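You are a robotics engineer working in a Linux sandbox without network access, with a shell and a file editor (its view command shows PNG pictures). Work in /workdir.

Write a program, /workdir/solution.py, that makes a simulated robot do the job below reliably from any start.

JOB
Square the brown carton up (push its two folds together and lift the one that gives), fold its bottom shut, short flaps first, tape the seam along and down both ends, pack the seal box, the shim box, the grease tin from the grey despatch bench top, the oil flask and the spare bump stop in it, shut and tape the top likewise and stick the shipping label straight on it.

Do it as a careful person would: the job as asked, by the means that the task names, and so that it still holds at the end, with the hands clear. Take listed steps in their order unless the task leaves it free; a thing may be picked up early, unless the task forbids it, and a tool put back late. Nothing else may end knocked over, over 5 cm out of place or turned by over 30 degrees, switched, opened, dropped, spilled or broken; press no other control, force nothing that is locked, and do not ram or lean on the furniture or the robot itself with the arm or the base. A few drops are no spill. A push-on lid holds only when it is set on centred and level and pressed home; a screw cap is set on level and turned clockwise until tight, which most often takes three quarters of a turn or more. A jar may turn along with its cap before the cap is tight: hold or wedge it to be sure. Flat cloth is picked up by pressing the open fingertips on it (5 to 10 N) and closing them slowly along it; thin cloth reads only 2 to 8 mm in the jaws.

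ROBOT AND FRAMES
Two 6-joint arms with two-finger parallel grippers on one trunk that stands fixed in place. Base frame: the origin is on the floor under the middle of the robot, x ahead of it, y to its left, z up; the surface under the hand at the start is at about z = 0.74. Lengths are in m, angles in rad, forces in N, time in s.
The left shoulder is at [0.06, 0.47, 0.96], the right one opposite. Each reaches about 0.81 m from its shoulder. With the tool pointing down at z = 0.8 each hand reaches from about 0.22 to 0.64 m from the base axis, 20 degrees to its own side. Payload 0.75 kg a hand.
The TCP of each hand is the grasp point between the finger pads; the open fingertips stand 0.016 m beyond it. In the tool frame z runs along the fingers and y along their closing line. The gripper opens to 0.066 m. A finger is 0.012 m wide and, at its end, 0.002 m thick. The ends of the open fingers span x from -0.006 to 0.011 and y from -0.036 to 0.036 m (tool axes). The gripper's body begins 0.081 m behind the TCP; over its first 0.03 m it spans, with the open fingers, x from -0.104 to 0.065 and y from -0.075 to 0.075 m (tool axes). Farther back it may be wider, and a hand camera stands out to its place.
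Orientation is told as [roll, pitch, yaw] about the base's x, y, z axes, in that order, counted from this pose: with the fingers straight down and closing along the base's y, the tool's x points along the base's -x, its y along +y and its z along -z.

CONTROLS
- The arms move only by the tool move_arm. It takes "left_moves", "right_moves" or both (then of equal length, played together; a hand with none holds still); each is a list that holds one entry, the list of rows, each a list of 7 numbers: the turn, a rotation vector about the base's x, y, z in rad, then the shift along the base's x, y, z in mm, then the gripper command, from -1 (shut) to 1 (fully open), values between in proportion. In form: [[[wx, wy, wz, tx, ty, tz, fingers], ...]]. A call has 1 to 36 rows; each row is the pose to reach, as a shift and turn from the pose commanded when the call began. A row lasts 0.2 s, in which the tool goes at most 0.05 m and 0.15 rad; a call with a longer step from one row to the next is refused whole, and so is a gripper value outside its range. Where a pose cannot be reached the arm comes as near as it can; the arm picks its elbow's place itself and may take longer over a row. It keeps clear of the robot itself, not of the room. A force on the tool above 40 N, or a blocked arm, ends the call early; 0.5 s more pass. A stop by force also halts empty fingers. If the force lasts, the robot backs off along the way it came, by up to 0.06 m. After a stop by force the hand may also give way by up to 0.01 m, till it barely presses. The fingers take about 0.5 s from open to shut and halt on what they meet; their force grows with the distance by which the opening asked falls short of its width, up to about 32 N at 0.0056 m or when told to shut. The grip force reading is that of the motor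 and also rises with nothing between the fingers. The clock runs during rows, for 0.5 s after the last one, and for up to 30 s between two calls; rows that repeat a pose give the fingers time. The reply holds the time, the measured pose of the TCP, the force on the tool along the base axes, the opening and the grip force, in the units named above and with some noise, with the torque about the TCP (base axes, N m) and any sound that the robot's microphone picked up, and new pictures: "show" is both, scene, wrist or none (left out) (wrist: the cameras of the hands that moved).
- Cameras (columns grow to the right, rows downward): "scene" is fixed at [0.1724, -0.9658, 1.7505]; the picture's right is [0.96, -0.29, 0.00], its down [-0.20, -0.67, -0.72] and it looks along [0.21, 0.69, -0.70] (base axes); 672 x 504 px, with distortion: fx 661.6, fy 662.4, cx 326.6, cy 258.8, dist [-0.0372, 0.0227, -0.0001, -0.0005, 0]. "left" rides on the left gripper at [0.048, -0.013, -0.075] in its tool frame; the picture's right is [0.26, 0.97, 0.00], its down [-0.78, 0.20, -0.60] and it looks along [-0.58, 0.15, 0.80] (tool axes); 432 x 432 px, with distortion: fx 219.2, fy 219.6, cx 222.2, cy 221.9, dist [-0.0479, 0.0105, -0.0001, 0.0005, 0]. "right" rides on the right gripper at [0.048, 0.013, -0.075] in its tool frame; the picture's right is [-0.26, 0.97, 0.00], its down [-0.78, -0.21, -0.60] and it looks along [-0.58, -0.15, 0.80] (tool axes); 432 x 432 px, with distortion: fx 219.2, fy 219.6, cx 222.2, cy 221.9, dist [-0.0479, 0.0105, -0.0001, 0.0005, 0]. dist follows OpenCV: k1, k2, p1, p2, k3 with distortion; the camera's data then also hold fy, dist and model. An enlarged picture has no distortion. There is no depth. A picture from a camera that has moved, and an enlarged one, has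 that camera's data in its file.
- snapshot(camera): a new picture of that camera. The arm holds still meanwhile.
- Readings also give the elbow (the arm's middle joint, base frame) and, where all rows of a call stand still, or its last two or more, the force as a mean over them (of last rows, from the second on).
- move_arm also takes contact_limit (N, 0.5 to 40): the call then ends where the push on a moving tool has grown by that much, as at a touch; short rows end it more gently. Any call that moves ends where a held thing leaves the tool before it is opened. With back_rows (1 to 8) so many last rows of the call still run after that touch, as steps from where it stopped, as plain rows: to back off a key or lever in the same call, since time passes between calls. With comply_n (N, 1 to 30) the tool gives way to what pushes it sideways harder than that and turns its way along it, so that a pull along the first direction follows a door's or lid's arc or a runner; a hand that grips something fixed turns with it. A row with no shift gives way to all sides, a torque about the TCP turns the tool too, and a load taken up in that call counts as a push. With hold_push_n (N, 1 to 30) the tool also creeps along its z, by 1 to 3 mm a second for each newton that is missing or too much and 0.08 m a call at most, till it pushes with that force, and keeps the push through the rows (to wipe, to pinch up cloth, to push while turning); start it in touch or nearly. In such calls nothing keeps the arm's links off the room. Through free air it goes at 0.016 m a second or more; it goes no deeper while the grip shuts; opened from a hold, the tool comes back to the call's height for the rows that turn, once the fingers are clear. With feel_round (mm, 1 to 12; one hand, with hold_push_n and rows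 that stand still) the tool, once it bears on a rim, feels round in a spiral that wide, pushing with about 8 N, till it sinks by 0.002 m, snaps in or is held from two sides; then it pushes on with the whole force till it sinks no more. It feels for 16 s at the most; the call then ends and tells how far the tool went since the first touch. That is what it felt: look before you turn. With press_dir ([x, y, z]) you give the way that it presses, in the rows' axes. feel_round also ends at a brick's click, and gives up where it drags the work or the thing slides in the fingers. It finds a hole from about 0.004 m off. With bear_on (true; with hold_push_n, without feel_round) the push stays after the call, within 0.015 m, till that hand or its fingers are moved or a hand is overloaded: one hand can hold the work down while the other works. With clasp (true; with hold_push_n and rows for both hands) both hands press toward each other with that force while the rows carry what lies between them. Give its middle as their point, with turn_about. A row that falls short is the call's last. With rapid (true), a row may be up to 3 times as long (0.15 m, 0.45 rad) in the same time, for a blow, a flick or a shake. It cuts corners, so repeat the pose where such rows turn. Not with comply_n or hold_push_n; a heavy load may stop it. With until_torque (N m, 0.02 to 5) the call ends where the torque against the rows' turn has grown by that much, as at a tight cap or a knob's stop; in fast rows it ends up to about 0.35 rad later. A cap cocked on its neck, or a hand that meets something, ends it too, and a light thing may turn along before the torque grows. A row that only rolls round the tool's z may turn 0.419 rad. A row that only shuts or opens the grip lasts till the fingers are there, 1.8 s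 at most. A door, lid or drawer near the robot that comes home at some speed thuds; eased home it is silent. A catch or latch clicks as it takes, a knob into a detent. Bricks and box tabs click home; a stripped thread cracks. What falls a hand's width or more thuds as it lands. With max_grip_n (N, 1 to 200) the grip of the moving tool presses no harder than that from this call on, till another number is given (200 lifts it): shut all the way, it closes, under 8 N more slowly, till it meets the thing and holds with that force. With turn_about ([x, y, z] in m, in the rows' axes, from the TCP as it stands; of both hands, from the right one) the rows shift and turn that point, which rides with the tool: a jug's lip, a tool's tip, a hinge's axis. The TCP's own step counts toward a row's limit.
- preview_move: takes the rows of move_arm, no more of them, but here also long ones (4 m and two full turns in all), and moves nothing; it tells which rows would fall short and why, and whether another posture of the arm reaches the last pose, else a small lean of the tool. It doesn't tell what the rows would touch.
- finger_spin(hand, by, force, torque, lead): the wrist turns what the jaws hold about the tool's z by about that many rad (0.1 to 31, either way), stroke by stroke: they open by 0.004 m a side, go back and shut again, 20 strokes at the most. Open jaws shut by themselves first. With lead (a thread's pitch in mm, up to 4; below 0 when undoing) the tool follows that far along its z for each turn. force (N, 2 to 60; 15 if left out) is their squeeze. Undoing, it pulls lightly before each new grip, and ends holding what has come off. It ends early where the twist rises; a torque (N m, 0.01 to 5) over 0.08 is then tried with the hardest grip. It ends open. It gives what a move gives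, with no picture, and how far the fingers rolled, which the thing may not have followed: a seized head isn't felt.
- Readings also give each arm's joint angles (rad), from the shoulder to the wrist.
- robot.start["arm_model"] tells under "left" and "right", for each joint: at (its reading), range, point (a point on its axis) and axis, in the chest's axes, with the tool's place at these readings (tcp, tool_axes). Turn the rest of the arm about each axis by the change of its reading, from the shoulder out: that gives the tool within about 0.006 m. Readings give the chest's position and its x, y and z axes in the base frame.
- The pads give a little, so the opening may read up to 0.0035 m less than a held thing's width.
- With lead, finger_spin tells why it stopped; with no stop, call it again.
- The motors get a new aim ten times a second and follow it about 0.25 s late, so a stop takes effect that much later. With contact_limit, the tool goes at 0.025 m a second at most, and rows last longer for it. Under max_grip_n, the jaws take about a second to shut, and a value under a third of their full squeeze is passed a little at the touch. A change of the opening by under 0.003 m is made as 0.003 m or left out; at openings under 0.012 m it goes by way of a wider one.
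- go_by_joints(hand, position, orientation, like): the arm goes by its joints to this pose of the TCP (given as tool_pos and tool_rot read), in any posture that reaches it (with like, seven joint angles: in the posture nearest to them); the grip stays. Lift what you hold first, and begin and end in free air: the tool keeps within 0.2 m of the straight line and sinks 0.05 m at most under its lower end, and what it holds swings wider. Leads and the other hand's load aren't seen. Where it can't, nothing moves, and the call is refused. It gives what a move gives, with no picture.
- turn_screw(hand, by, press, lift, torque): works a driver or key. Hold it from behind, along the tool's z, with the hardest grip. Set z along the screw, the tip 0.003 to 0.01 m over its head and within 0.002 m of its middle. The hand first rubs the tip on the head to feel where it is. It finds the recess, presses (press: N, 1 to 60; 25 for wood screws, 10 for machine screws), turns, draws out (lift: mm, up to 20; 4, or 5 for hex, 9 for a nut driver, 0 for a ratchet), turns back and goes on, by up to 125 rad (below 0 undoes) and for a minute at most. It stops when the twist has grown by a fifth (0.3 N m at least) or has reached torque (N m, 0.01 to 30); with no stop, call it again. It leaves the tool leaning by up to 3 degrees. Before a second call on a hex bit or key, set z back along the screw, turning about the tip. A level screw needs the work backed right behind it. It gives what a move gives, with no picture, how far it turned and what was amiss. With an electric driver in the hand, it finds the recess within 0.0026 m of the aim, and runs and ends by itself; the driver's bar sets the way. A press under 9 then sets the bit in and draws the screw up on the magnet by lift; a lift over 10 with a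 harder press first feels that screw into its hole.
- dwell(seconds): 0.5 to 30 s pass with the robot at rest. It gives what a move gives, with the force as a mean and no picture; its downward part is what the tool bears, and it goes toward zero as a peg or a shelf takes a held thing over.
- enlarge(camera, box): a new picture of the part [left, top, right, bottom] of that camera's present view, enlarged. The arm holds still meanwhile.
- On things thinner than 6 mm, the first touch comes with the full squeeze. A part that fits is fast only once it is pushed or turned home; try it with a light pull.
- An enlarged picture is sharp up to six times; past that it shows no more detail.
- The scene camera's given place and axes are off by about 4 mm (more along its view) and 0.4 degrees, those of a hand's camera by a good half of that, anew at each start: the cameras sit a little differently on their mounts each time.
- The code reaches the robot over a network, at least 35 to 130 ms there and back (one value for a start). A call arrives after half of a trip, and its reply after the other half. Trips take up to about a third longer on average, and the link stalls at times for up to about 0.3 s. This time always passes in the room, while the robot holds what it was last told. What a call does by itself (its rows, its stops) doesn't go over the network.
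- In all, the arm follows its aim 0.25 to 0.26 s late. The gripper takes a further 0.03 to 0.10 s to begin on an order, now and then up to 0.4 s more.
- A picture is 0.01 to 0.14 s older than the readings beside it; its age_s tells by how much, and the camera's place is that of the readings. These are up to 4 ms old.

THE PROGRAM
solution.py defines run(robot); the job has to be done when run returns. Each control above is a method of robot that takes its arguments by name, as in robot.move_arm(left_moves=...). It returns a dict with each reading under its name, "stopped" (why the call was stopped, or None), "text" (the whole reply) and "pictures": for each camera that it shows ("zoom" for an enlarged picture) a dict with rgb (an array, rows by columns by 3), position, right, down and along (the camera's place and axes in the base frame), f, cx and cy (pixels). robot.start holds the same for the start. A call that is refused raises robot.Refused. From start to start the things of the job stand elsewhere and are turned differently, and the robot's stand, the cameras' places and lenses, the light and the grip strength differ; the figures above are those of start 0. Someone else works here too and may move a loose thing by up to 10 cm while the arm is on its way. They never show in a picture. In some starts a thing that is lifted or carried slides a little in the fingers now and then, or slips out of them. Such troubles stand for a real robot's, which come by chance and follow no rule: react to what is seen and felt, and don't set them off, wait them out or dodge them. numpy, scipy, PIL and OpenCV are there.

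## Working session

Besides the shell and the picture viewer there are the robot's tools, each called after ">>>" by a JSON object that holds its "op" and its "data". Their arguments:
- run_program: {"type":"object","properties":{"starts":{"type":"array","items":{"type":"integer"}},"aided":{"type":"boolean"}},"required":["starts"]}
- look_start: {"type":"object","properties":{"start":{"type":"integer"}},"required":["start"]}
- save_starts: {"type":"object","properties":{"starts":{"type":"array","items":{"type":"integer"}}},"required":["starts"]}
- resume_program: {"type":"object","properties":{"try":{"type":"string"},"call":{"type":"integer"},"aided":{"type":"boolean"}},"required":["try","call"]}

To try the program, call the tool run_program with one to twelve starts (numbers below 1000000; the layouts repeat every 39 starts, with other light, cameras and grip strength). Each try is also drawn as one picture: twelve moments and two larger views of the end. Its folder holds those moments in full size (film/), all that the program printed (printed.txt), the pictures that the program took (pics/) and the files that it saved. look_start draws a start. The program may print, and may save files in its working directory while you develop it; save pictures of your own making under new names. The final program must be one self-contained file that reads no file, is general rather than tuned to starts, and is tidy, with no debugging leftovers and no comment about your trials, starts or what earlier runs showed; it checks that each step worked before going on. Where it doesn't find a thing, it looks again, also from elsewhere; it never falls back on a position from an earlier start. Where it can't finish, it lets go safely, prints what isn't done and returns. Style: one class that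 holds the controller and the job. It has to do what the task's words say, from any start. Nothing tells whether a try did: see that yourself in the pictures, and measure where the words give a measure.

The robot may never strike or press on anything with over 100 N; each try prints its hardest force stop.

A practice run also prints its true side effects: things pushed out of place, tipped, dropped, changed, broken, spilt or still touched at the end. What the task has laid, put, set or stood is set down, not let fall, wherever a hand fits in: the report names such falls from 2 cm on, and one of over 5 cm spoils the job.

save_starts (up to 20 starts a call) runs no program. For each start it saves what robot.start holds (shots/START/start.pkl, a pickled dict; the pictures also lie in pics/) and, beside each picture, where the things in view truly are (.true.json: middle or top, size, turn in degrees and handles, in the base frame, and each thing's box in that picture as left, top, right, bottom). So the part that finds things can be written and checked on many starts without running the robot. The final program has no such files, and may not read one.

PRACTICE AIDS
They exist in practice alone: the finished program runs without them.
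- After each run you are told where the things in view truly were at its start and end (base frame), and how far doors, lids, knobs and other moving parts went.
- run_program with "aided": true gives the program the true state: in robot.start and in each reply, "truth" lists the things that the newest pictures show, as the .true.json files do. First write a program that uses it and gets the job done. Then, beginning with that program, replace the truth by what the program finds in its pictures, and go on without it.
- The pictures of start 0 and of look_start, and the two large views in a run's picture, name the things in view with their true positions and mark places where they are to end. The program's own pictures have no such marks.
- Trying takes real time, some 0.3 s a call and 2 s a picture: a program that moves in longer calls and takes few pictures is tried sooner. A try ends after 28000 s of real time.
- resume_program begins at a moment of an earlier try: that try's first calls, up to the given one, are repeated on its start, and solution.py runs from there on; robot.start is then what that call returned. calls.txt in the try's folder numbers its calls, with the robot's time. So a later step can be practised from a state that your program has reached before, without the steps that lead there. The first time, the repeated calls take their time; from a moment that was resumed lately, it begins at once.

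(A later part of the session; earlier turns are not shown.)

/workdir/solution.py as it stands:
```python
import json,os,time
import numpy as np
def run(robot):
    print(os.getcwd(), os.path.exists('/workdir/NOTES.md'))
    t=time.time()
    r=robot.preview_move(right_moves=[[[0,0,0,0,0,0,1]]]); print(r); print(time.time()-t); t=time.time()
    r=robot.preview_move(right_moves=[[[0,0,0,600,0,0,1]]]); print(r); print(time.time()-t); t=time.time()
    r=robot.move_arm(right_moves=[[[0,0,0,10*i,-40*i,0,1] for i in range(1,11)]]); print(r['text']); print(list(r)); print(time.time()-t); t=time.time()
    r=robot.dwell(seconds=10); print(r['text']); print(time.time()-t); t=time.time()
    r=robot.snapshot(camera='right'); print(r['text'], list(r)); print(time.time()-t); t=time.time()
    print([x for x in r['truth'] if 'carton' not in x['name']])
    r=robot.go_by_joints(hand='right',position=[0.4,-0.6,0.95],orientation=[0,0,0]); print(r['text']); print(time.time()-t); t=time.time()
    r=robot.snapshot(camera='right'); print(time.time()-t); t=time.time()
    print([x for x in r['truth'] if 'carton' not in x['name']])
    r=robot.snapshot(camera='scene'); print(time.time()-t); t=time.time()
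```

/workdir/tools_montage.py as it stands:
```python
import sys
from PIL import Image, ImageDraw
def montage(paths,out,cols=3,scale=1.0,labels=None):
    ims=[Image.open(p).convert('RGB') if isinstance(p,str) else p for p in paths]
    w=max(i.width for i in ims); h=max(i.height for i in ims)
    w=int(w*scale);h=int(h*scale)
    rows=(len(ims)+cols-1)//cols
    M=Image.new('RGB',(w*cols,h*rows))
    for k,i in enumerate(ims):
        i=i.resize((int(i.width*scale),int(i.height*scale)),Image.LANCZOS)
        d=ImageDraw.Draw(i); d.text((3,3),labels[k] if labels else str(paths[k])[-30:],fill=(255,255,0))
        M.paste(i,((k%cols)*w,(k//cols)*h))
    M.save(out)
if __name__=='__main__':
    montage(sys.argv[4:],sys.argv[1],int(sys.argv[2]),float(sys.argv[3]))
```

View /workdir/runs/005_start0/film.png

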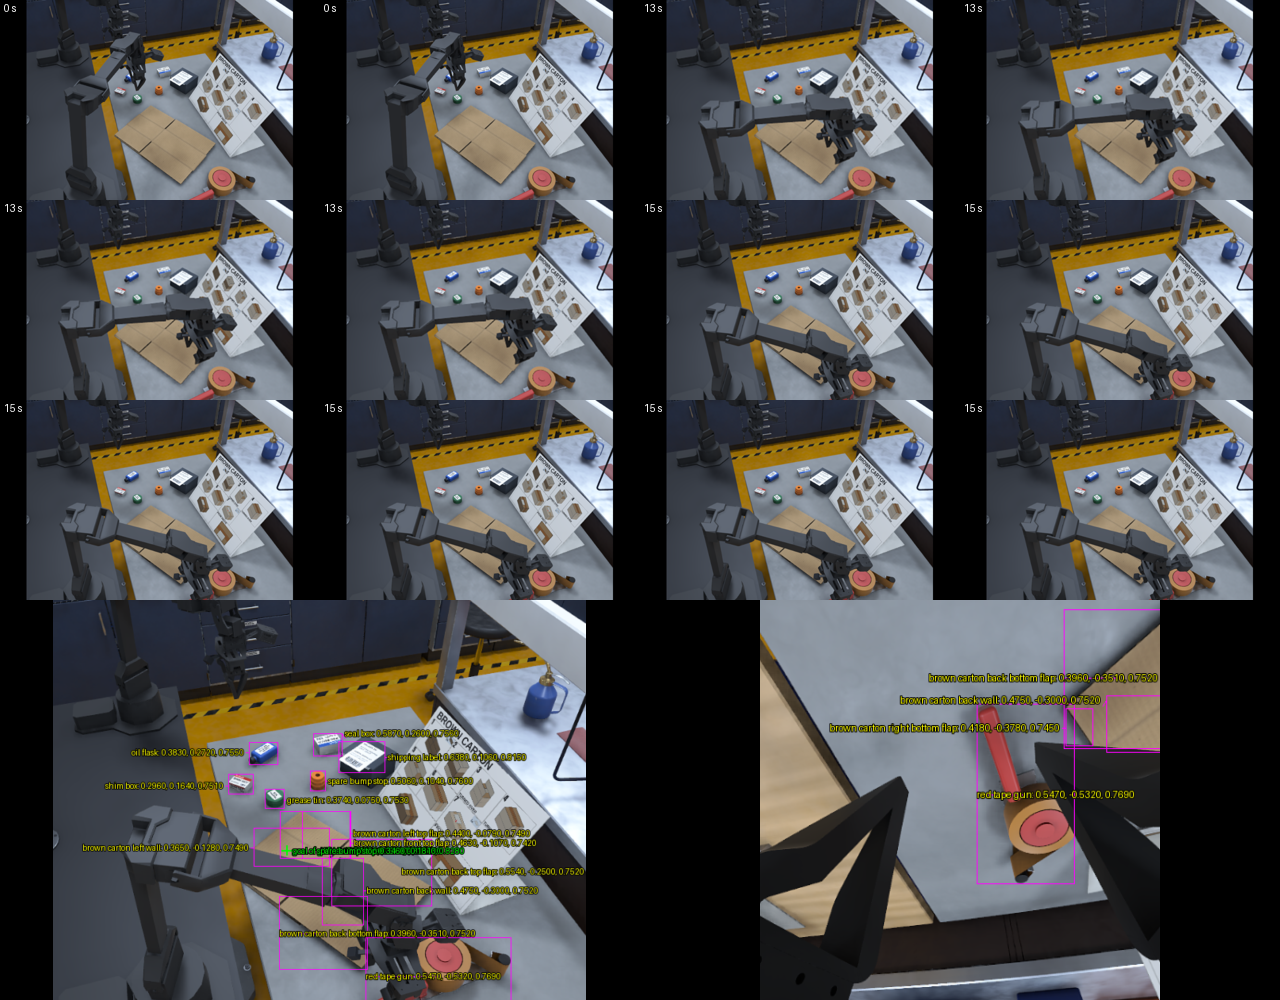

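```bash
cd /workdir; mkdir -p src; cat > tmp/camerr.py <<'E'
import json,pickle,numpy as np,cv2
from scipy.optimize import least_squares
from scipy.spatial.transform import Rotation as Ro
def proj(p,P,dr=np.zeros(3),dt=np.zeros(3)):
    R=Ro.from_rotvec(dr).as_matrix()@np.array([p['right'],p['down'],p['along']]).T
    q=(P-p['position']-dt)@R
    x,y=q[:,0]/q[:,2],q[:,1]/q[:,2]; r2=x*x+y*y; k=p['dist']
    s=1+k[0]*r2+k[1]*r2*r2
    return np.c_[p['f']*x*s+p['cx'],p['fy']*y*s+p['cy']]
for s in range(0,40):
    d=pickle.load(open(f'shots/{s}/start.pkl','rb'))
    o=f'{s:2d}'
    for c in ['scene','left','right']:
        p=d['pictures'][c]; H,W=p['rgb'].shape[:2]
        T=[t for t in json.load(open(f'shots/{s}/pics/000_{c}.true.json'))['things'] if 'box' in t and 'size' in t and 'carton' not in t['name'] and t['name'] not in('leaflet','red tape gun','label feeder')]
        T=[t for t in T if t['box'][0]>2 and t['box'][1]>2 and t['box'][2]<W-2 and t['box'][3]<H-2]
        if len(T)<3: o+=' '*45; continue
        P=np.array([t['centre'] for t in T]); U=np.array([[(t['box'][0]+t['box'][2])/2,(t['box'][1]+t['box'][3])/2] for t in T])
        r=least_squares(lambda x:np.r_[(proj(p,P,x[:3],x[3:])-U).ravel(),x[3:]/0.004],np.zeros(6),loss='soft_l1')
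        o+=f" | {c[0]} n{len(T)} rot{np.round(np.degrees(r.x[:3]),1)} res{np.median(np.abs(r.fun[:-3])):.1f}".ljust(45)
    print(o)
E
python3 tmp/camerr.py
```

```text
 0 | s n6 rot[-0.   0.   0.1] res0.2            | l n6 rot[-5.9 -0.2  2.3] res0.5                                                        
 1 | s n6 rot[ 0.3 -0.6  0. ] res0.3            | l n6 rot[-1.8  0.  -5.5] res0.5                                                        
 2 | s n5 rot[-0.1  0.3  0.2] res0.4            | l n5 rot[-1.5 -0.2  0.4] res0.3                                                        
 3 | s n6 rot[-0.   1.2 -1.2] res0.7            | l n6 rot[0.3 2.3 0.5] res0.3                                                           
 4 | s n6 rot[ 0.6 -0.5 -0.2] res0.4            | l n5 rot[-0.1 -3.2 -2.1] res1.7                                                        
 5 | s n6 rot[-0.5 -0.2  0.3] res0.3            | l n4 rot[-2.3 -0.3  1.7] res0.5                                                        
 6 | s n6 rot[0.1 0.2 0.7] res0.9               | l n4 rot[ 4.9  0.5 -3. ] res0.5                                                        
 7 | s n6 rot[-0.1  0.4  0. ] res0.8            | l n3 rot[-2.9  1.6 -0.9] res0.6                                                        
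 8 | s n5 rot[-0.  -0.1 -0.2] res0.6            | l n4 rot[ 2.8 -1.6 -3.4] res0.7                                                        
 9 | s n6 rot[ 0.2 -0.4 -0.5] res1.0            | l n6 rot[-0.1  1.1 -3.5] res1.1                                                        
10 | s n6 rot[-0.4  0.   0.1] res0.3            | l n4 rot[ 0.1  1.5 -2.2] res0.7                                                        
11 | s n6 rot[ 0.5  0.9 -0.6] res1.2            | l n6 rot[ 1.4 -2.8 -4.4] res0.9                                                        
12 | s n6 rot[ 0.6  0.3 -0.1] res0.5            | l n4 rot[-3.8 -0.4  1.9] res1.0                                                        
13 | s n4 rot[ 0.9  1.9 -1.3] res0.6            | l n5 rot[ 1.7 -1.6 -0.7] res0.5                                                        
14 | s n5 rot[-0.1  0.1  0. ] res0.9            | l n6 rot[ 1.8 -2.9  1.8] res0.8                                                        
15 | s n5 rot[ 0.3 -0.4  0.2] res0.8                                                                                                     
16 | s n6 rot[-0.5 -0.4 -0.6] res1.4            | l n5 rot[-2.9 -1.7 -2. ] res0.6                                                        
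17 | s n6 rot[-0.8 -0.5  1.5] res0.9            | l n6 rot[ 0.1 -0.4  1.2] res0.5            | r n3 rot[4.2 2.6 2. ] res0.2              
18 | s n4 rot[-1.2 -1.4  1.6] res1.6            | l n6 rot[ 2.6  1.7 -1.1] res0.9                                                        
19 | s n6 rot[-0.2 -0.5  0.2] res0.3            | l n4 rot[ 5.1 -2.3 -0.3] res0.5                                                        
20 | s n6 rot[0.6 0.1 0.1] res0.3               | l n5 rot[ 0.3 -2.8 -0.4] res1.0                                                        
21 | s n6 rot[-0.2  0.2  0.2] res0.2            | l n6 rot[ 3.9 -1.1 -0.8] res1.0                                                        
22 | s n6 rot[-0.2 -0.2  0.1] res0.5            | l n6 rot[-2.1  1.  -1.1] res0.8                                                        
23 | s n6 rot[ 0.4  0.4 -0. ] res0.4            | l n6 rot[ 0.2  1.7 -1.2] res0.6            | r n3 rot[ 2.2 -1.5 -5.4] res2.0           
24 | s n6 rot[-0.1  0.   0.1] res0.2            | l n6 rot[-2.   0.6 -2.6] res0.2                                                        
25 | s n6 rot[ 0.  -0.4 -0.5] res0.3                                                                                                     
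26 | s n6 rot[ 0.2  0.4 -0.5] res2.6            | l n6 rot[-0.2 -1.4 -1.7] res0.9                                                        
27 | s n6 rot[ 0.2 -0.2  0.1] res0.4            | l n6 rot[-0.1 -0.  -3.9] res0.5                                                        
28 | s n6 rot[-0.3 -0.8  0.5] res1.5            | l n6 rot[-1.5 -0.8 -2. ] res0.5                                                        
29 | s n6 rot[0.  0.2 0.3] res0.3               | l n5 rot[ 1.1 -0.8  2.7] res0.8                                                        
30 | s n6 rot[ 0.1  0.3 -0.5] res0.6            | l n6 rot[ 0.1 -2.  -1.7] res0.4                                                        
31 | s n6 rot[ 0.1 -0.2  0.3] res0.5            | l n4 rot[ 3.2 -2.   0.8] res0.6                                                        
32 | s n6 rot[-0.5  0.4 -0.4] res0.2            | l n5 rot[-1.5 -1.6 -0.4] res0.3                                                        
33 | s n6 rot[ 0.1 -0.4  0.2] res0.8            | l n5 rot[-0.3 -0.1  0.9] res0.5                                                        
34 | s n6 rot[ 0.4 -0.2 -0.1] res0.3            | l n5 rot[-0.4 -0.2  1.8] res1.4                                                        
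35 | s n6 rot[ 0.1 -0.1 -0.5] res0.4                                                                                                     
36 | s n6 rot[ 0.   0.2 -0.1] res0.3            | l n6 rot[0.1 0.  1.2] res0.5                                                           
37 | s n4 rot[-0.3 -0.9  1.6] res1.2            | l n6 rot[ 0.2 -0.6 -1. ] res0.5                                                        
38 | s n5 rot[ 0.4 -0.4 -1.5] res0.6            | l n6 rot[ 2.3 -0.5  0. ] res1.0                                                        
39 | s n6 rot[ 0.1 -0.5  0.4] res0.4                                                                                                     
```

```bash
cd /workdir; mkdir -p dev; cat > dev/base.py <<'E'
"""dev base: kinematics, motion, camera"""
import numpy as np, cv2, pickle, os, json, time
from scipy.spatial.transform import Rotation
from scipy.optimize import least_squares
np.set_printoptions(precision=3,suppress=True,linewidth=170)
D=np.radians
X,Y,Z=np.eye(3)
R0=np.diag([-1.,1,-1])
SIDE={'left':-1,'right':1}
LO=np.array([-3.05,-1.815,0.035,-3.05,-1.83,-3.05]); HI=np.array([3.05,1.22,3.106,3.05,2.199,3.05])
def rx(a): c,s=np.cos(a),np.sin(a); return np.array([[1,0,0],[0,c,-s],[0,s,c]])
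def ry(a): c,s=np.cos(a),np.sin(a); return np.array([[c,0,s],[0,1,0],[-s,0,c]])
def rz(a): c,s=np.cos(a),np.sin(a); return np.array([[c,-s,0],[s,c,0],[0,0,1]])
def rot(v): return cv2.Rodrigues(np.asarray(v,float))[0]
def rvec(R): return Rotation.from_matrix(R).as_rotvec()
def unit(v): v=np.asarray(v,float); return v/np.linalg.norm(v)
def pose(p=(0,0,0),R=np.eye(3)):
    T=np.eye(4); T[:3,:3]=R; T[:3,3]=p; return T
def inv(T): return pose(-T[:3,:3].T@T[:3,3],T[:3,:3].T)
def app(T,P): return np.asarray(P,float)@T[:3,:3].T+T[:3,3]
def shift(T,d): T=T.copy(); T[:3,3]+=d; return T
def turn(T,v,about):
    R=rot(v); about=np.asarray(about,float); return pose(about-R@about,R)@T
def frame(z,y=None,x=None):
    z=unit(z)
    if y is not None: y=unit(y-z*np.dot(y,z)); return np.c_[np.cross(y,z),y,z]
    x=unit(x-z*np.dot(x,z)); return np.c_[x,np.cross(z,x),z]
def wrap(a): return (a+np.pi)%(2*np.pi)-np.pi
def blend(A,B,t): return pose(A[:3,3]+(B[:3,3]-A[:3,3])*t, rot(rvec(B[:3,:3]@A[:3,:3].T)*t)@A[:3,:3])
def shoulder(h): return np.array([0.06,-0.47*SIDE[h],0.96])
def chain(h,q):
    s=SIDE[h]; A=rz(s*q[0]); B=A@ry(q[1]); e=shoulder(h)+B@[0.06,0,0.3]
    C=B@ry(q[2]); w=e+C[:,2]*0.3; Dd=C@rz(s*q[3]); E=Dd@ry(q[4]); F=E@rz(s*q[5])
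    pts=np.array([shoulder(h),shoulder(h),e,w,w,w]); ax=np.array([s*Z,A[:,1],A[:,1],s*C[:,2],Dd[:,1],s*E[:,2]])
    return pose(w+F[:,2]*0.2,F),pts,ax
def fk(h,q): return chain(h,q)[0]
def ik(h,T,like=None):
    """all-branch IK, nearest to like; returns q, margin(rad, <0 out of range)"""
    s=SIDE[h]; w=T[:3,3]-T[:3,2]*0.2-shoulder(h)
    az=np.arctan2(w[1],w[0]); r=np.hypot(w[0],w[1]); d=np.linalg.norm(w); a=np.hypot(.06,.3); b=.3; o=np.arctan2(.06,.3)
    c=(d*d-a*a-b*b)/(2*a*b); bend=np.arccos(np.clip(c,-1,1))
    q2=np.arctan2(r,w[2])-np.arctan2(b*np.sin(bend),a+b*np.cos(bend))-o; q3=bend+o
    M=(rz(az)@ry(q2+q3)).T@T[:3,:3]
    best=None
    for f in (1,-1):
        q5=f*np.arccos(np.clip(M[2,2],-1,1)); q4=np.arctan2(f*M[1,2],f*M[0,2]); q6=np.arctan2(f*M[2,1],-f*M[2,0])
        q=np.array([s*az,q2,q3,s*q4,q5,s*q6])
        ref=np.array([0,0,0,0,1.,0]) if like is None else like
        if like is not None: q[[3,5]]=ref[[3,5]]+wrap(q[[3,5]]-ref[[3,5]])
        cost=np.abs(q-ref)[3:]@[1,1,.5 if like is not None else 0]
        m=min((q-LO).min(),(HI-q).min(),bend-0.15 if c<1 else -0.15-(d-a-b)*10)
        if best is None or cost<best[0]: best=(cost,q,m)
    return best[1],best[2]
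def to_pose(pos,rpy): return pose(pos,rz(rpy[2])@ry(rpy[1])@rx(rpy[0])@R0)
def to_rpy(T): return Rotation.from_matrix(T[:3,:3]@R0).as_euler('xyz')
def cam_pose(p):
    U,_,V=np.linalg.svd(np.array([p['right'],p['down'],p['along']],float).T); return pose(p['position'],U@V)
def project(p,T,P):
    q=(np.asarray(P,float)-T[:3,3])@T[:3,:3]; z=np.maximum(q[...,2],1e-3); x,y=q[...,0]/z,q[...,1]/z
    if 'dist' in p:
        k=p['dist']; r2=np.minimum(x*x+y*y,3.); s=1+k[0]*r2+k[1]*r2*r2
        x,y=x*s+2*k[2]*x*y+k[3]*(r2+2*x*x),y*s+k[2]*(r2+2*y*y)+2*k[3]*x*y
    return np.stack([p['f']*x+p['cx'],p.get('fy',p['f'])*y+p['cy']],-1)
def rays(p,T,uv):
    uv=np.asarray(uv,float); x0=(uv[...,0]-p['cx'])/p['f']; y0=(uv[...,1]-p['cy'])/p.get('fy',p['f']); x,y=x0,y0
    if 'dist' in p:
        k=p['dist']
        for _ in range(6):
            r2=x*x+y*y; s=1+k[0]*r2+k[1]*r2*r2
            x,y=(x0-2*k[2]*x*y-k[3]*(r2+2*x*x))/s,(y0-k[2]*(r2+2*y*y)-2*k[3]*x*y)/s
    return np.stack([x,y,np.ones_like(x)],-1)@T[:3,:3].T
def on_plane(p,T,uv,z):
    d=rays(p,T,uv); return T[:3,3]+d*((z-T[2,3])/d[...,2])[...,None]

class Base:
    def __init__(s,robot):
        s.robot=robot; s.n=0; s.log=[]; s.r=dict(robot.start); s.truth={}
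        s.take(robot.start)
        s.cmd={h:s.read(h) for h in SIDE} if 'left_tool_pos' in robot.start else {}
        s.grip={h:1. for h in SIDE}; s.out=open('log.txt','w'); s.views=[]
    def p(s,*a): print(f'[{s.n} {s.r.get("time_s")}]',*a,file=s.out,flush=True)
    def take(s,r):
        s.r.update({k:v for k,v in r.items() if k!='pictures'})
        for t in r.get('truth',[]) or []: s.truth[t['name'].replace('brown carton ','').replace('brown ','')]=t
    def call(s,name,**k):
        r=getattr(s.robot,name)(**k); s.n+=1; s.take(r)
        if r.get('stopped'): s.p('STOPPED',name,r['stopped'])
        ex=[l for l in r['text'].split('\n') if not l.startswith(('time_s','left_','right_','chest','left joints','right joints','taken')) and name!='enlarge']
        if ex: s.p('text',ex)
        return r
    def read(s,h): return to_pose(s.r[h+'_tool_pos'],s.r[h+'_tool_rot'])
    def q(s,h): return np.delete(s.r[h+'_joint angles'],2)
    def snap(s,cam,box=None):
        r=s.call('enlarge',camera=cam,box=[int(b) for b in box]) if box is not None else s.call('snapshot',camera=cam)
        p=dict(next(iter(r['pictures'].values()))); p['cam']=cam; p['n']=s.n
        p['q']={h:s.q(h) for h in SIDE}; p['tool']={h:s.read(h) for h in SIDE}; p['open']={h:s.r[h+'_opening'] for h in SIDE}
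        p['truth']={t['name']:t for t in r.get('truth',[]) or []}; p['force']={h:s.r[h+'_force'] for h in SIDE}
        s.views.append(p); return p
    def joints(s,h,T,like=None):
        k={} if like is None else {'like':[float(v) for v in np.insert(like,2,0)]}
        r=s.call('go_by_joints',hand=h,position=[float(v) for v in T[:3,3]],orientation=[float(v) for v in to_rpy(T)],**k); s.cmd[h]=T; return r
    def save(s): pickle.dump(s.views,open('views.pkl','wb'))
E
cat > dev/e1.py <<'E'
from base import *
def look_pose(h,cam,target,roll,mount):
    a=unit(target-cam); ref=unit(np.r_[(cam-shoulder(h))[:2],0])
    best=None
    want=unit(mount[:3,2]*np.cos(D(15))-mount[:3,1]*np.sin(D(15)))   # target a bit above the picture's middle
    A=frame(want,x=X); B=frame(a,x=rz(roll)@(-ref)-Z*0.5)
    R=B@A.T
    return pose(cam-R@mount[:3,3],R)
def run(robot):
    s=Base(robot); rng=np.random.default_rng(1)
    c=s.truth['carton'] if 'carton' in s.truth else s.truth['inside']
    yaw=D(c['yaw']); mid=np.array(c['centre'])+rz(yaw)@[0.08,0,0.01]
    for h in SIDE: s.p(h,fk(h,s.q(h))-s.read(h))
    mount={h:inv(s.read(h))@cam_pose(robot.start['pictures'][h]) for h in SIDE}
    s.snap('scene')
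    home={h:pose([0.3,-0.45*SIDE[h],1.08],R0) for h in SIDE}
    for h in SIDE: s.joints(h,home[h])
    s.snap('scene')
    for h in ('right','left'):
        k=0
        while k<22:
            cam=mid+np.r_[rng.uniform(-0.25,0.05),rng.uniform(-0.3,0.3),rng.uniform(0.26,0.42)]
            T=look_pose(h,cam,mid+np.r_[rng.uniform(-.04,.04,2),0],rng.uniform(-1.2,1.2),mount[h])
            q,m=ik(h,T)
            if m<0.15 or T[2,3]<0.93 or T[0,3]>0.5 or abs(q[4])<0.25 or abs(q[3])>1.7: continue
            try: s.joints(h,T,q)
            except robot.Refused as e: s.p('refused',e); continue
            s.call('dwell',seconds=0.5)
            s.snap(h); k+=1
            s.p(h,q,s.q(h),(s.read(h)-T)[:3,3]*1000,(fk(h,s.q(h))-s.read(h))[:3,3]*1000)
        s.joints(h,home[h],ik(h,home[h])[0])
    s.save()
E
cat > mk.sh <<'E'
#!/bin/bash
printf "import sys\nsys.dont_write_bytecode=True\nsys.path.insert(0,'/workdir/dev')\nfrom $1 import run\n" > /workdir/solution.py
E
chmod +x mk.sh; ./mk.sh e1
```

```text
(no output)
```

>>> {"op": "run_program", "data": {"starts": [0,21], "aided": true}}

```text
start 0: the program ran to its end; ended at 130 s after 138 calls; force stops 0; side effects: none; picture: runs/006_start0/film.png
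truly, at the start (base frame, m): brown carton middle [0.384, -0.157, 0.742], turned -57.0 degrees; seal box middle [0.587, 0.26, 0.756], turned -176.0 degrees; brown carton inside top [0.346, -0.181, 0.828], turned -57.0 degrees; shim box middle [0.296, 0.164, 0.751], turned -44.0 degrees; grease tin middle [0.374, 0.075, 0.753], turned -70.0 degrees; oil flask middle [0.383, 0.272, 0.755], turned -150.0 degrees; spare bump stop middle [0.506, 0.104, 0.76], turned -136.0 degrees; shipping label middle [0.638, 0.106, 0.815], turned -61.0 degrees; brown carton left wall middle [0.365, -0.128, 0.749], turned to 2.0 degrees (shut 90.0, open 0.0); brown carton left bottom flap middle [0.289, -0.176, 0.749], turned to 0.0 degrees (shut 90.0, open 0.0); brown carton front bottom flap middle [0.305, -0.208, 0.742], turned to 0.0 degrees (shut 90.0, open 0.0); brown carton left top flap middle [0.44, -0.079, 0.749], turned to 0.0 degrees (shut 90.0, open 0.0); brown carton front top flap middle [0.463, -0.107, 0.742], turned to 0.0 degrees (shut 90.0, open 0.0); brown carton back wall middle [0.475, -0.3, 0.752], turned to 178.0 degrees (shut 90.0, open 0.0); brown carton back bottom flap middle [0.396, -0.351, 0.752], turned to 0.0 degrees (shut 90.0, open 0.0); brown carton back top flap middle [0.554, -0.25, 0.752], turned to 0.0 degrees (shut 90.0, open 0.0)
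truly, at the end (base frame, m): brown carton middle [0.384, -0.157, 0.742], turned -57.0 degrees; seal box middle [0.587, 0.26, 0.756], turned -176.0 degrees; brown carton inside top [0.346, -0.181, 0.828], turned -57.0 degrees; oil flask middle [0.383, 0.272, 0.755], turned -150.0 degrees; spare bump stop middle [0.506, 0.104, 0.76], turned -136.0 degrees; shipping label middle [0.638, 0.106, 0.815], turned -61.0 degrees; brown carton back bottom flap middle [0.396, -0.351, 0.752], turned to 0.0 degrees (shut 90.0, open 0.0); brown carton right bottom flap middle [0.418, -0.378, 0.745], turned to -0.0 degrees (shut 90.0, open 0.0); brown carton back wall middle [0.475, -0.3, 0.752], turned to 178.0 degrees (shut 90.0, open 0.0); brown carton right wall middle [0.494, -0.33, 0.745], turned to 2.0 degrees (shut 90.0, open 0.0); brown carton front bottom flap middle [0.305, -0.208, 0.742], turned to 0.0 degrees (shut 90.0, open 0.0); red tape gun middle [0.547, -0.532, 0.769], turned 9.0 degrees; brown carton left bottom flap middle [0.289, -0.176, 0.749], turned to 0.0 degrees (shut 90.0, open 0.0)
truly, parts that move: brown carton left wall turns from 90 (shut) to 0 (open) degrees: 2 at the start, 2 to 2 on the way, 2 at the end; brown carton left bottom flap turns from 90 (shut) to 0 (open) degrees: 0 at the start, 0 to 0 on the way, 0 at the end; brown carton front bottom flap turns from 90 (shut) to 0 (open) degrees: 0 at the start, 0 to 0 on the way, 0 at the end; brown carton left top flap turns from 90 (shut) to 0 (open) degrees: 0 at the start, 0 to 0 on the way, 0 at the end; brown carton front top flap turns from 90 (shut) to 0 (open) degrees: 0 at the start, 0 to 0 on the way, 0 at the end; brown carton back wall turns from 90 (shut) to 0 (open) degrees: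 178 at the start, 178 to 178 on the way, 178 at the end; brown carton back bottom flap turns from 90 (shut) to 0 (open) degrees: 0 at the start, 0 to 0 on the way, 0 at the end; brown carton back top flap turns from 90 (shut) to 0 (open) degrees: 0 at the start, 0 to 0 on the way, 0 at the end

start 21: the program ran to its end; ended at 131 s after 138 calls; force stops 0; side effects: none; picture: runs/006_start21/film.png
truly, at the start (base frame, m): brown carton middle [0.37, -0.065, 0.742], turned -90.0 degrees; seal box middle [0.255, 0.235, 0.756], turned -87.0 degrees; brown carton inside top [0.325, -0.065, 0.828], turned -90.0 degrees; shim box middle [0.565, 0.08, 0.751], turned 93.0 degrees; grease tin middle [0.33, 0.135, 0.753], turned -80.0 degrees; oil flask middle [0.34, 0.243, 0.755], turned -93.0 degrees; spare bump stop middle [0.433, 0.264, 0.76], turned -16.0 degrees; shipping label middle [0.525, 0.195, 0.815], turned -90.0 degrees; brown carton left wall middle [0.37, -0.03, 0.749], turned to 2.0 degrees (shut 90.0, open 0.0); brown carton left bottom flap middle [0.28, -0.03, 0.749], turned to 0.0 degrees (shut 90.0, open 0.0); brown carton front bottom flap middle [0.276, -0.065, 0.742], turned to 0.0 degrees (shut 90.0, open 0.0); brown carton left top flap middle [0.46, -0.03, 0.749], turned to 0.0 degrees (shut 90.0, open 0.0); brown carton front top flap middle [0.464, -0.065, 0.742], turned to 0.0 degrees (shut 90.0, open 0.0); brown carton back wall middle [0.37, -0.235, 0.752], turned to 178.0 degrees (shut 90.0, open 0.0); brown carton back bottom flap middle [0.276, -0.235, 0.752], turned to 0.0 degrees (shut 90.0, open 0.0); brown carton back top flap middle [0.464, -0.235, 0.752], turned to 0.0 degrees (shut 90.0, open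 0.0)
truly, at the end (base frame, m): brown carton middle [0.37, -0.065, 0.742], turned -90.0 degrees; seal box middle [0.255, 0.235, 0.756], turned -87.0 degrees; brown carton inside top [0.325, -0.065, 0.828], turned -90.0 degrees; shim box middle [0.565, 0.08, 0.751], turned 93.0 degrees; grease tin middle [0.33, 0.135, 0.753], turned -80.0 degrees; oil flask middle [0.34, 0.243, 0.755], turned -93.0 degrees; spare bump stop middle [0.433, 0.264, 0.76], turned -16.0 degrees; shipping label middle [0.525, 0.195, 0.815], turned -90.0 degrees; red tape gun middle [0.399, -0.498, 0.769], turned 5.0 degrees; brown carton right bottom flap middle [0.28, -0.27, 0.745], turned to -0.0 degrees (shut 90.0, open 0.0); brown carton right wall middle [0.37, -0.27, 0.745], turned to 2.0 degrees (shut 90.0, open 0.0); brown carton back bottom flap middle [0.276, -0.235, 0.752], turned to 0.0 degrees (shut 90.0, open 0.0); brown carton back wall middle [0.37, -0.235, 0.752], turned to 178.0 degrees (shut 90.0, open 0.0); brown carton right top flap middle [0.46, -0.27, 0.745], turned to -0.0 degrees (shut 90.0, open 0.0); brown carton back top flap middle [0.464, -0.235, 0.752], turned to 0.0 degrees (shut 90.0, open 0.0)
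truly, parts that move: brown carton left wall turns from 90 (shut) to 0 (open) degrees: 2 at the start, 2 to 2 on the way, 2 at the end; brown carton left bottom flap turns from 90 (shut) to 0 (open) degrees: 0 at the start, 0 to 0 on the way, 0 at the end; brown carton front bottom flap turns from 90 (shut) to 0 (open) degrees: 0 at the start, 0 to 0 on the way, 0 at the end; brown carton left top flap turns from 90 (shut) to 0 (open) degrees: 0 at the start, 0 to 0 on the way, 0 at the end; brown carton front top flap turns from 90 (shut) to 0 (open) degrees: 0 at the start, 0 to 0 on the way, 0 at the end; brown carton back wall turns from 90 (shut) to 0 (open) degrees: 178 at the start, 178 to 178 on the way, 178 at the end; brown carton back bottom flap turns from 90 (shut) to 0 (open) degrees: 0 at the start, 0 to 0 on the way, 0 at the end; brown carton back top flap turns from 90 (shut) to 0 (open) degrees: 0 at the start, 0 to 0 on the way, 0 at the end
```

```bash
cd /workdir; head -12 runs/006_start21/log.txt; cat > dev/m.py <<'E'
import sys,glob,os
sys.path.insert(0,'/workdir')
from tools_montage import montage
# usage: m.py run pattern start stop step cols scale
run=sys.argv[1]; fs=sorted(glob.glob(f'/workdir/runs/{run}*/pics/*{sys.argv[2]}*.png'))
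a,b,st,cols=map(int,sys.argv[3:7]); fs=fs[a:b:st]
montage(fs,'/workdir/tmp/m1.png',cols,float(sys.argv[7]),[os.path.basename(f)[:-4] for f in fs])
E
python3 dev/m.py 006_start21 '' 4 49 3 5 0.75; python3 - <<'E'
import pickle
V=pickle.load(open('/workdir/runs/006_start21/views.pkl','rb'))
T={}
for v in V: T.update(v['truth'])
for n,t in T.items():
    if 'carton' in n or 'gun' in n or 'leaf' in n or 'feeder' in n: print({k:x for k,x in t.items() if k not in('moves','shut_open')})
E
```

```text
[0 0.0] left [[ 0.     0.001 -0.     0.   ]
 [ 0.001 -0.     0.001 -0.   ]
 [ 0.     0.001  0.    -0.   ]
 [ 0.     0.     0.     0.   ]]
[0 0.0] right [[ 0.    -0.003 -0.001  0.   ]
 [-0.003  0.     0.002  0.   ]
 [ 0.001  0.002 -0.    -0.   ]
 [ 0.     0.     0.     0.   ]]
[7 6.5] right [ 0.659  0.501  1.055  0.238  1.915 -0.231] [ 0.66   0.508  1.068  0.232  1.911 -0.229] [-1.177 -1.178 -6.115] [ 0.539 -0.11  -0.468]
[10 9.5] right [ 1.281 -0.364  1.996 -0.424  1.446 -0.494] [ 1.278 -0.344  1.991 -0.417  1.454 -0.496] [-0.049  0.94  -4.689] [0.083 0.399 0.357]
[13 12.3] right [ 0.455 -0.369  1.995  0.165  1.313 -0.94 ] [ 0.457 -0.351  1.995  0.161  1.319 -0.937] [-0.299 -0.324 -5.941] [0.534 0.49  0.277]
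[16 15.4] right [ 1.526  0.289  1.497 -0.542  1.756 -0.211] [ 1.524  0.295  1.508 -0.534  1.756 -0.216] [-0.681 -2.412 -5.171] [-0.03   0.022 -0.135]
{'name': 'brown carton', 'centre': [0.37, -0.065, 0.742], 'size': [0.24, 0.101, 0.004], 'yaw': -90.0, 'tilt': 0, 'foot_top_z': [0.74, 0.743]}
{'name': 'brown carton inside', 'top': [0.325, -0.065, 0.828], 'size': [0.228, 0.158], 'yaw': -90.0}
{'name': 'brown carton left wall', 'centre': [0.37, -0.03, 0.749], 'axis': [-1.0, 0.0, 0.0], 'pivot': [0.37, -0.115, 0.75], 'now': 2.0}
{'name': 'brown carton left bottom flap', 'centre': [0.28, -0.03, 0.749], 'handles': [[0.245, -0.057, 0.75]], 'axis': [0.0, -1.0, 0.03], 'pivot': [0.323, -0.03, 0.749], 'now': 0.0}
{'name': 'brown carton front bottom flap', 'centre': [0.276, -0.065, 0.742], 'handles': [[0.241, -0.026, 0.742]], 'axis': [0.0, 1.0, 0.0], 'pivot': [0.319, -0.065, 0.742], 'now': 0.0}
{'name': 'brown carton left top flap', 'centre': [0.46, -0.03, 0.749], 'handles': [[0.495, -0.03, 0.749]], 'axis': [0.0, 1.0, -0.03], 'pivot': [0.417, -0.03, 0.749], 'now': 0.0}
{'name': 'brown carton front top flap', 'centre': [0.464, -0.065, 0.742], 'handles': [[0.499, -0.065, 0.742]], 'axis': [0.0, -1.0, 0.0], 'pivot': [0.421, -0.065, 0.742], 'now': 0.0}
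{'name': 'brown carton back wall', 'centre': [0.37, -0.235, 0.752], 'axis': [-1.0, 0.0, 0.0], 'pivot': [0.37, -0.355, 0.75], 'now': 178.0}
{'name': 'brown carton back bottom flap', 'centre': [0.276, -0.235, 0.752], 'handles': [[0.241, -0.274, 0.752]], 'axis': [0.0, -1.0, 0.0], 'pivot': [0.319, -0.235, 0.752], 'now': 0.0}
{'name': 'brown carton back top flap', 'centre': [0.464, -0.235, 0.752], 'handles': [[0.499, -0.235, 0.752]], 'axis': [0.0, 1.0, 0.0], 'pivot': [0.421, -0.235, 0.752], 'now': 0.0}
{'name': 'red tape gun', 'centre': [0.399, -0.498, 0.769], 'size': [0.307, 0.125, 0.058], 'yaw': 5.0, 'tilt': 0, 'foot_top_z': [0.74, 0.798], 'handles': [[0.307, -0.523, 0.769]]}
{'name': 'brown carton right bottom flap', 'centre': [0.28, -0.27, 0.745], 'handles': [[0.245, -0.243, 0.744]], 'axis': [0.0, 1.0, -0.03], 'pivot': [0.323, -0.27, 0.745], 'now': -0.0}
{'name': 'brown carton right wall', 'centre': [0.37, -0.27, 0.745], 'axis': [-1.0, 0.0, 0.0], 'pivot': [0.37, -0.185, 0.743], 'now': 2.0}
{'name': 'brown carton right top flap', 'centre': [0.46, -0.27, 0.745], 'handles': [[0.495, -0.27, 0.745]], 'axis': [0.0, -1.0, 0.03], 'pivot': [0.417, -0.27, 0.745], 'now': -0.0}
{'name': 'label feeder', 'centre': [0.551, 0.195, 0.777], 'size': [0.12, 0.118, 0.075], 'yaw': -90.0, 'tilt': 0, 'foot_top_z': [0.74, 0.815]}
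```

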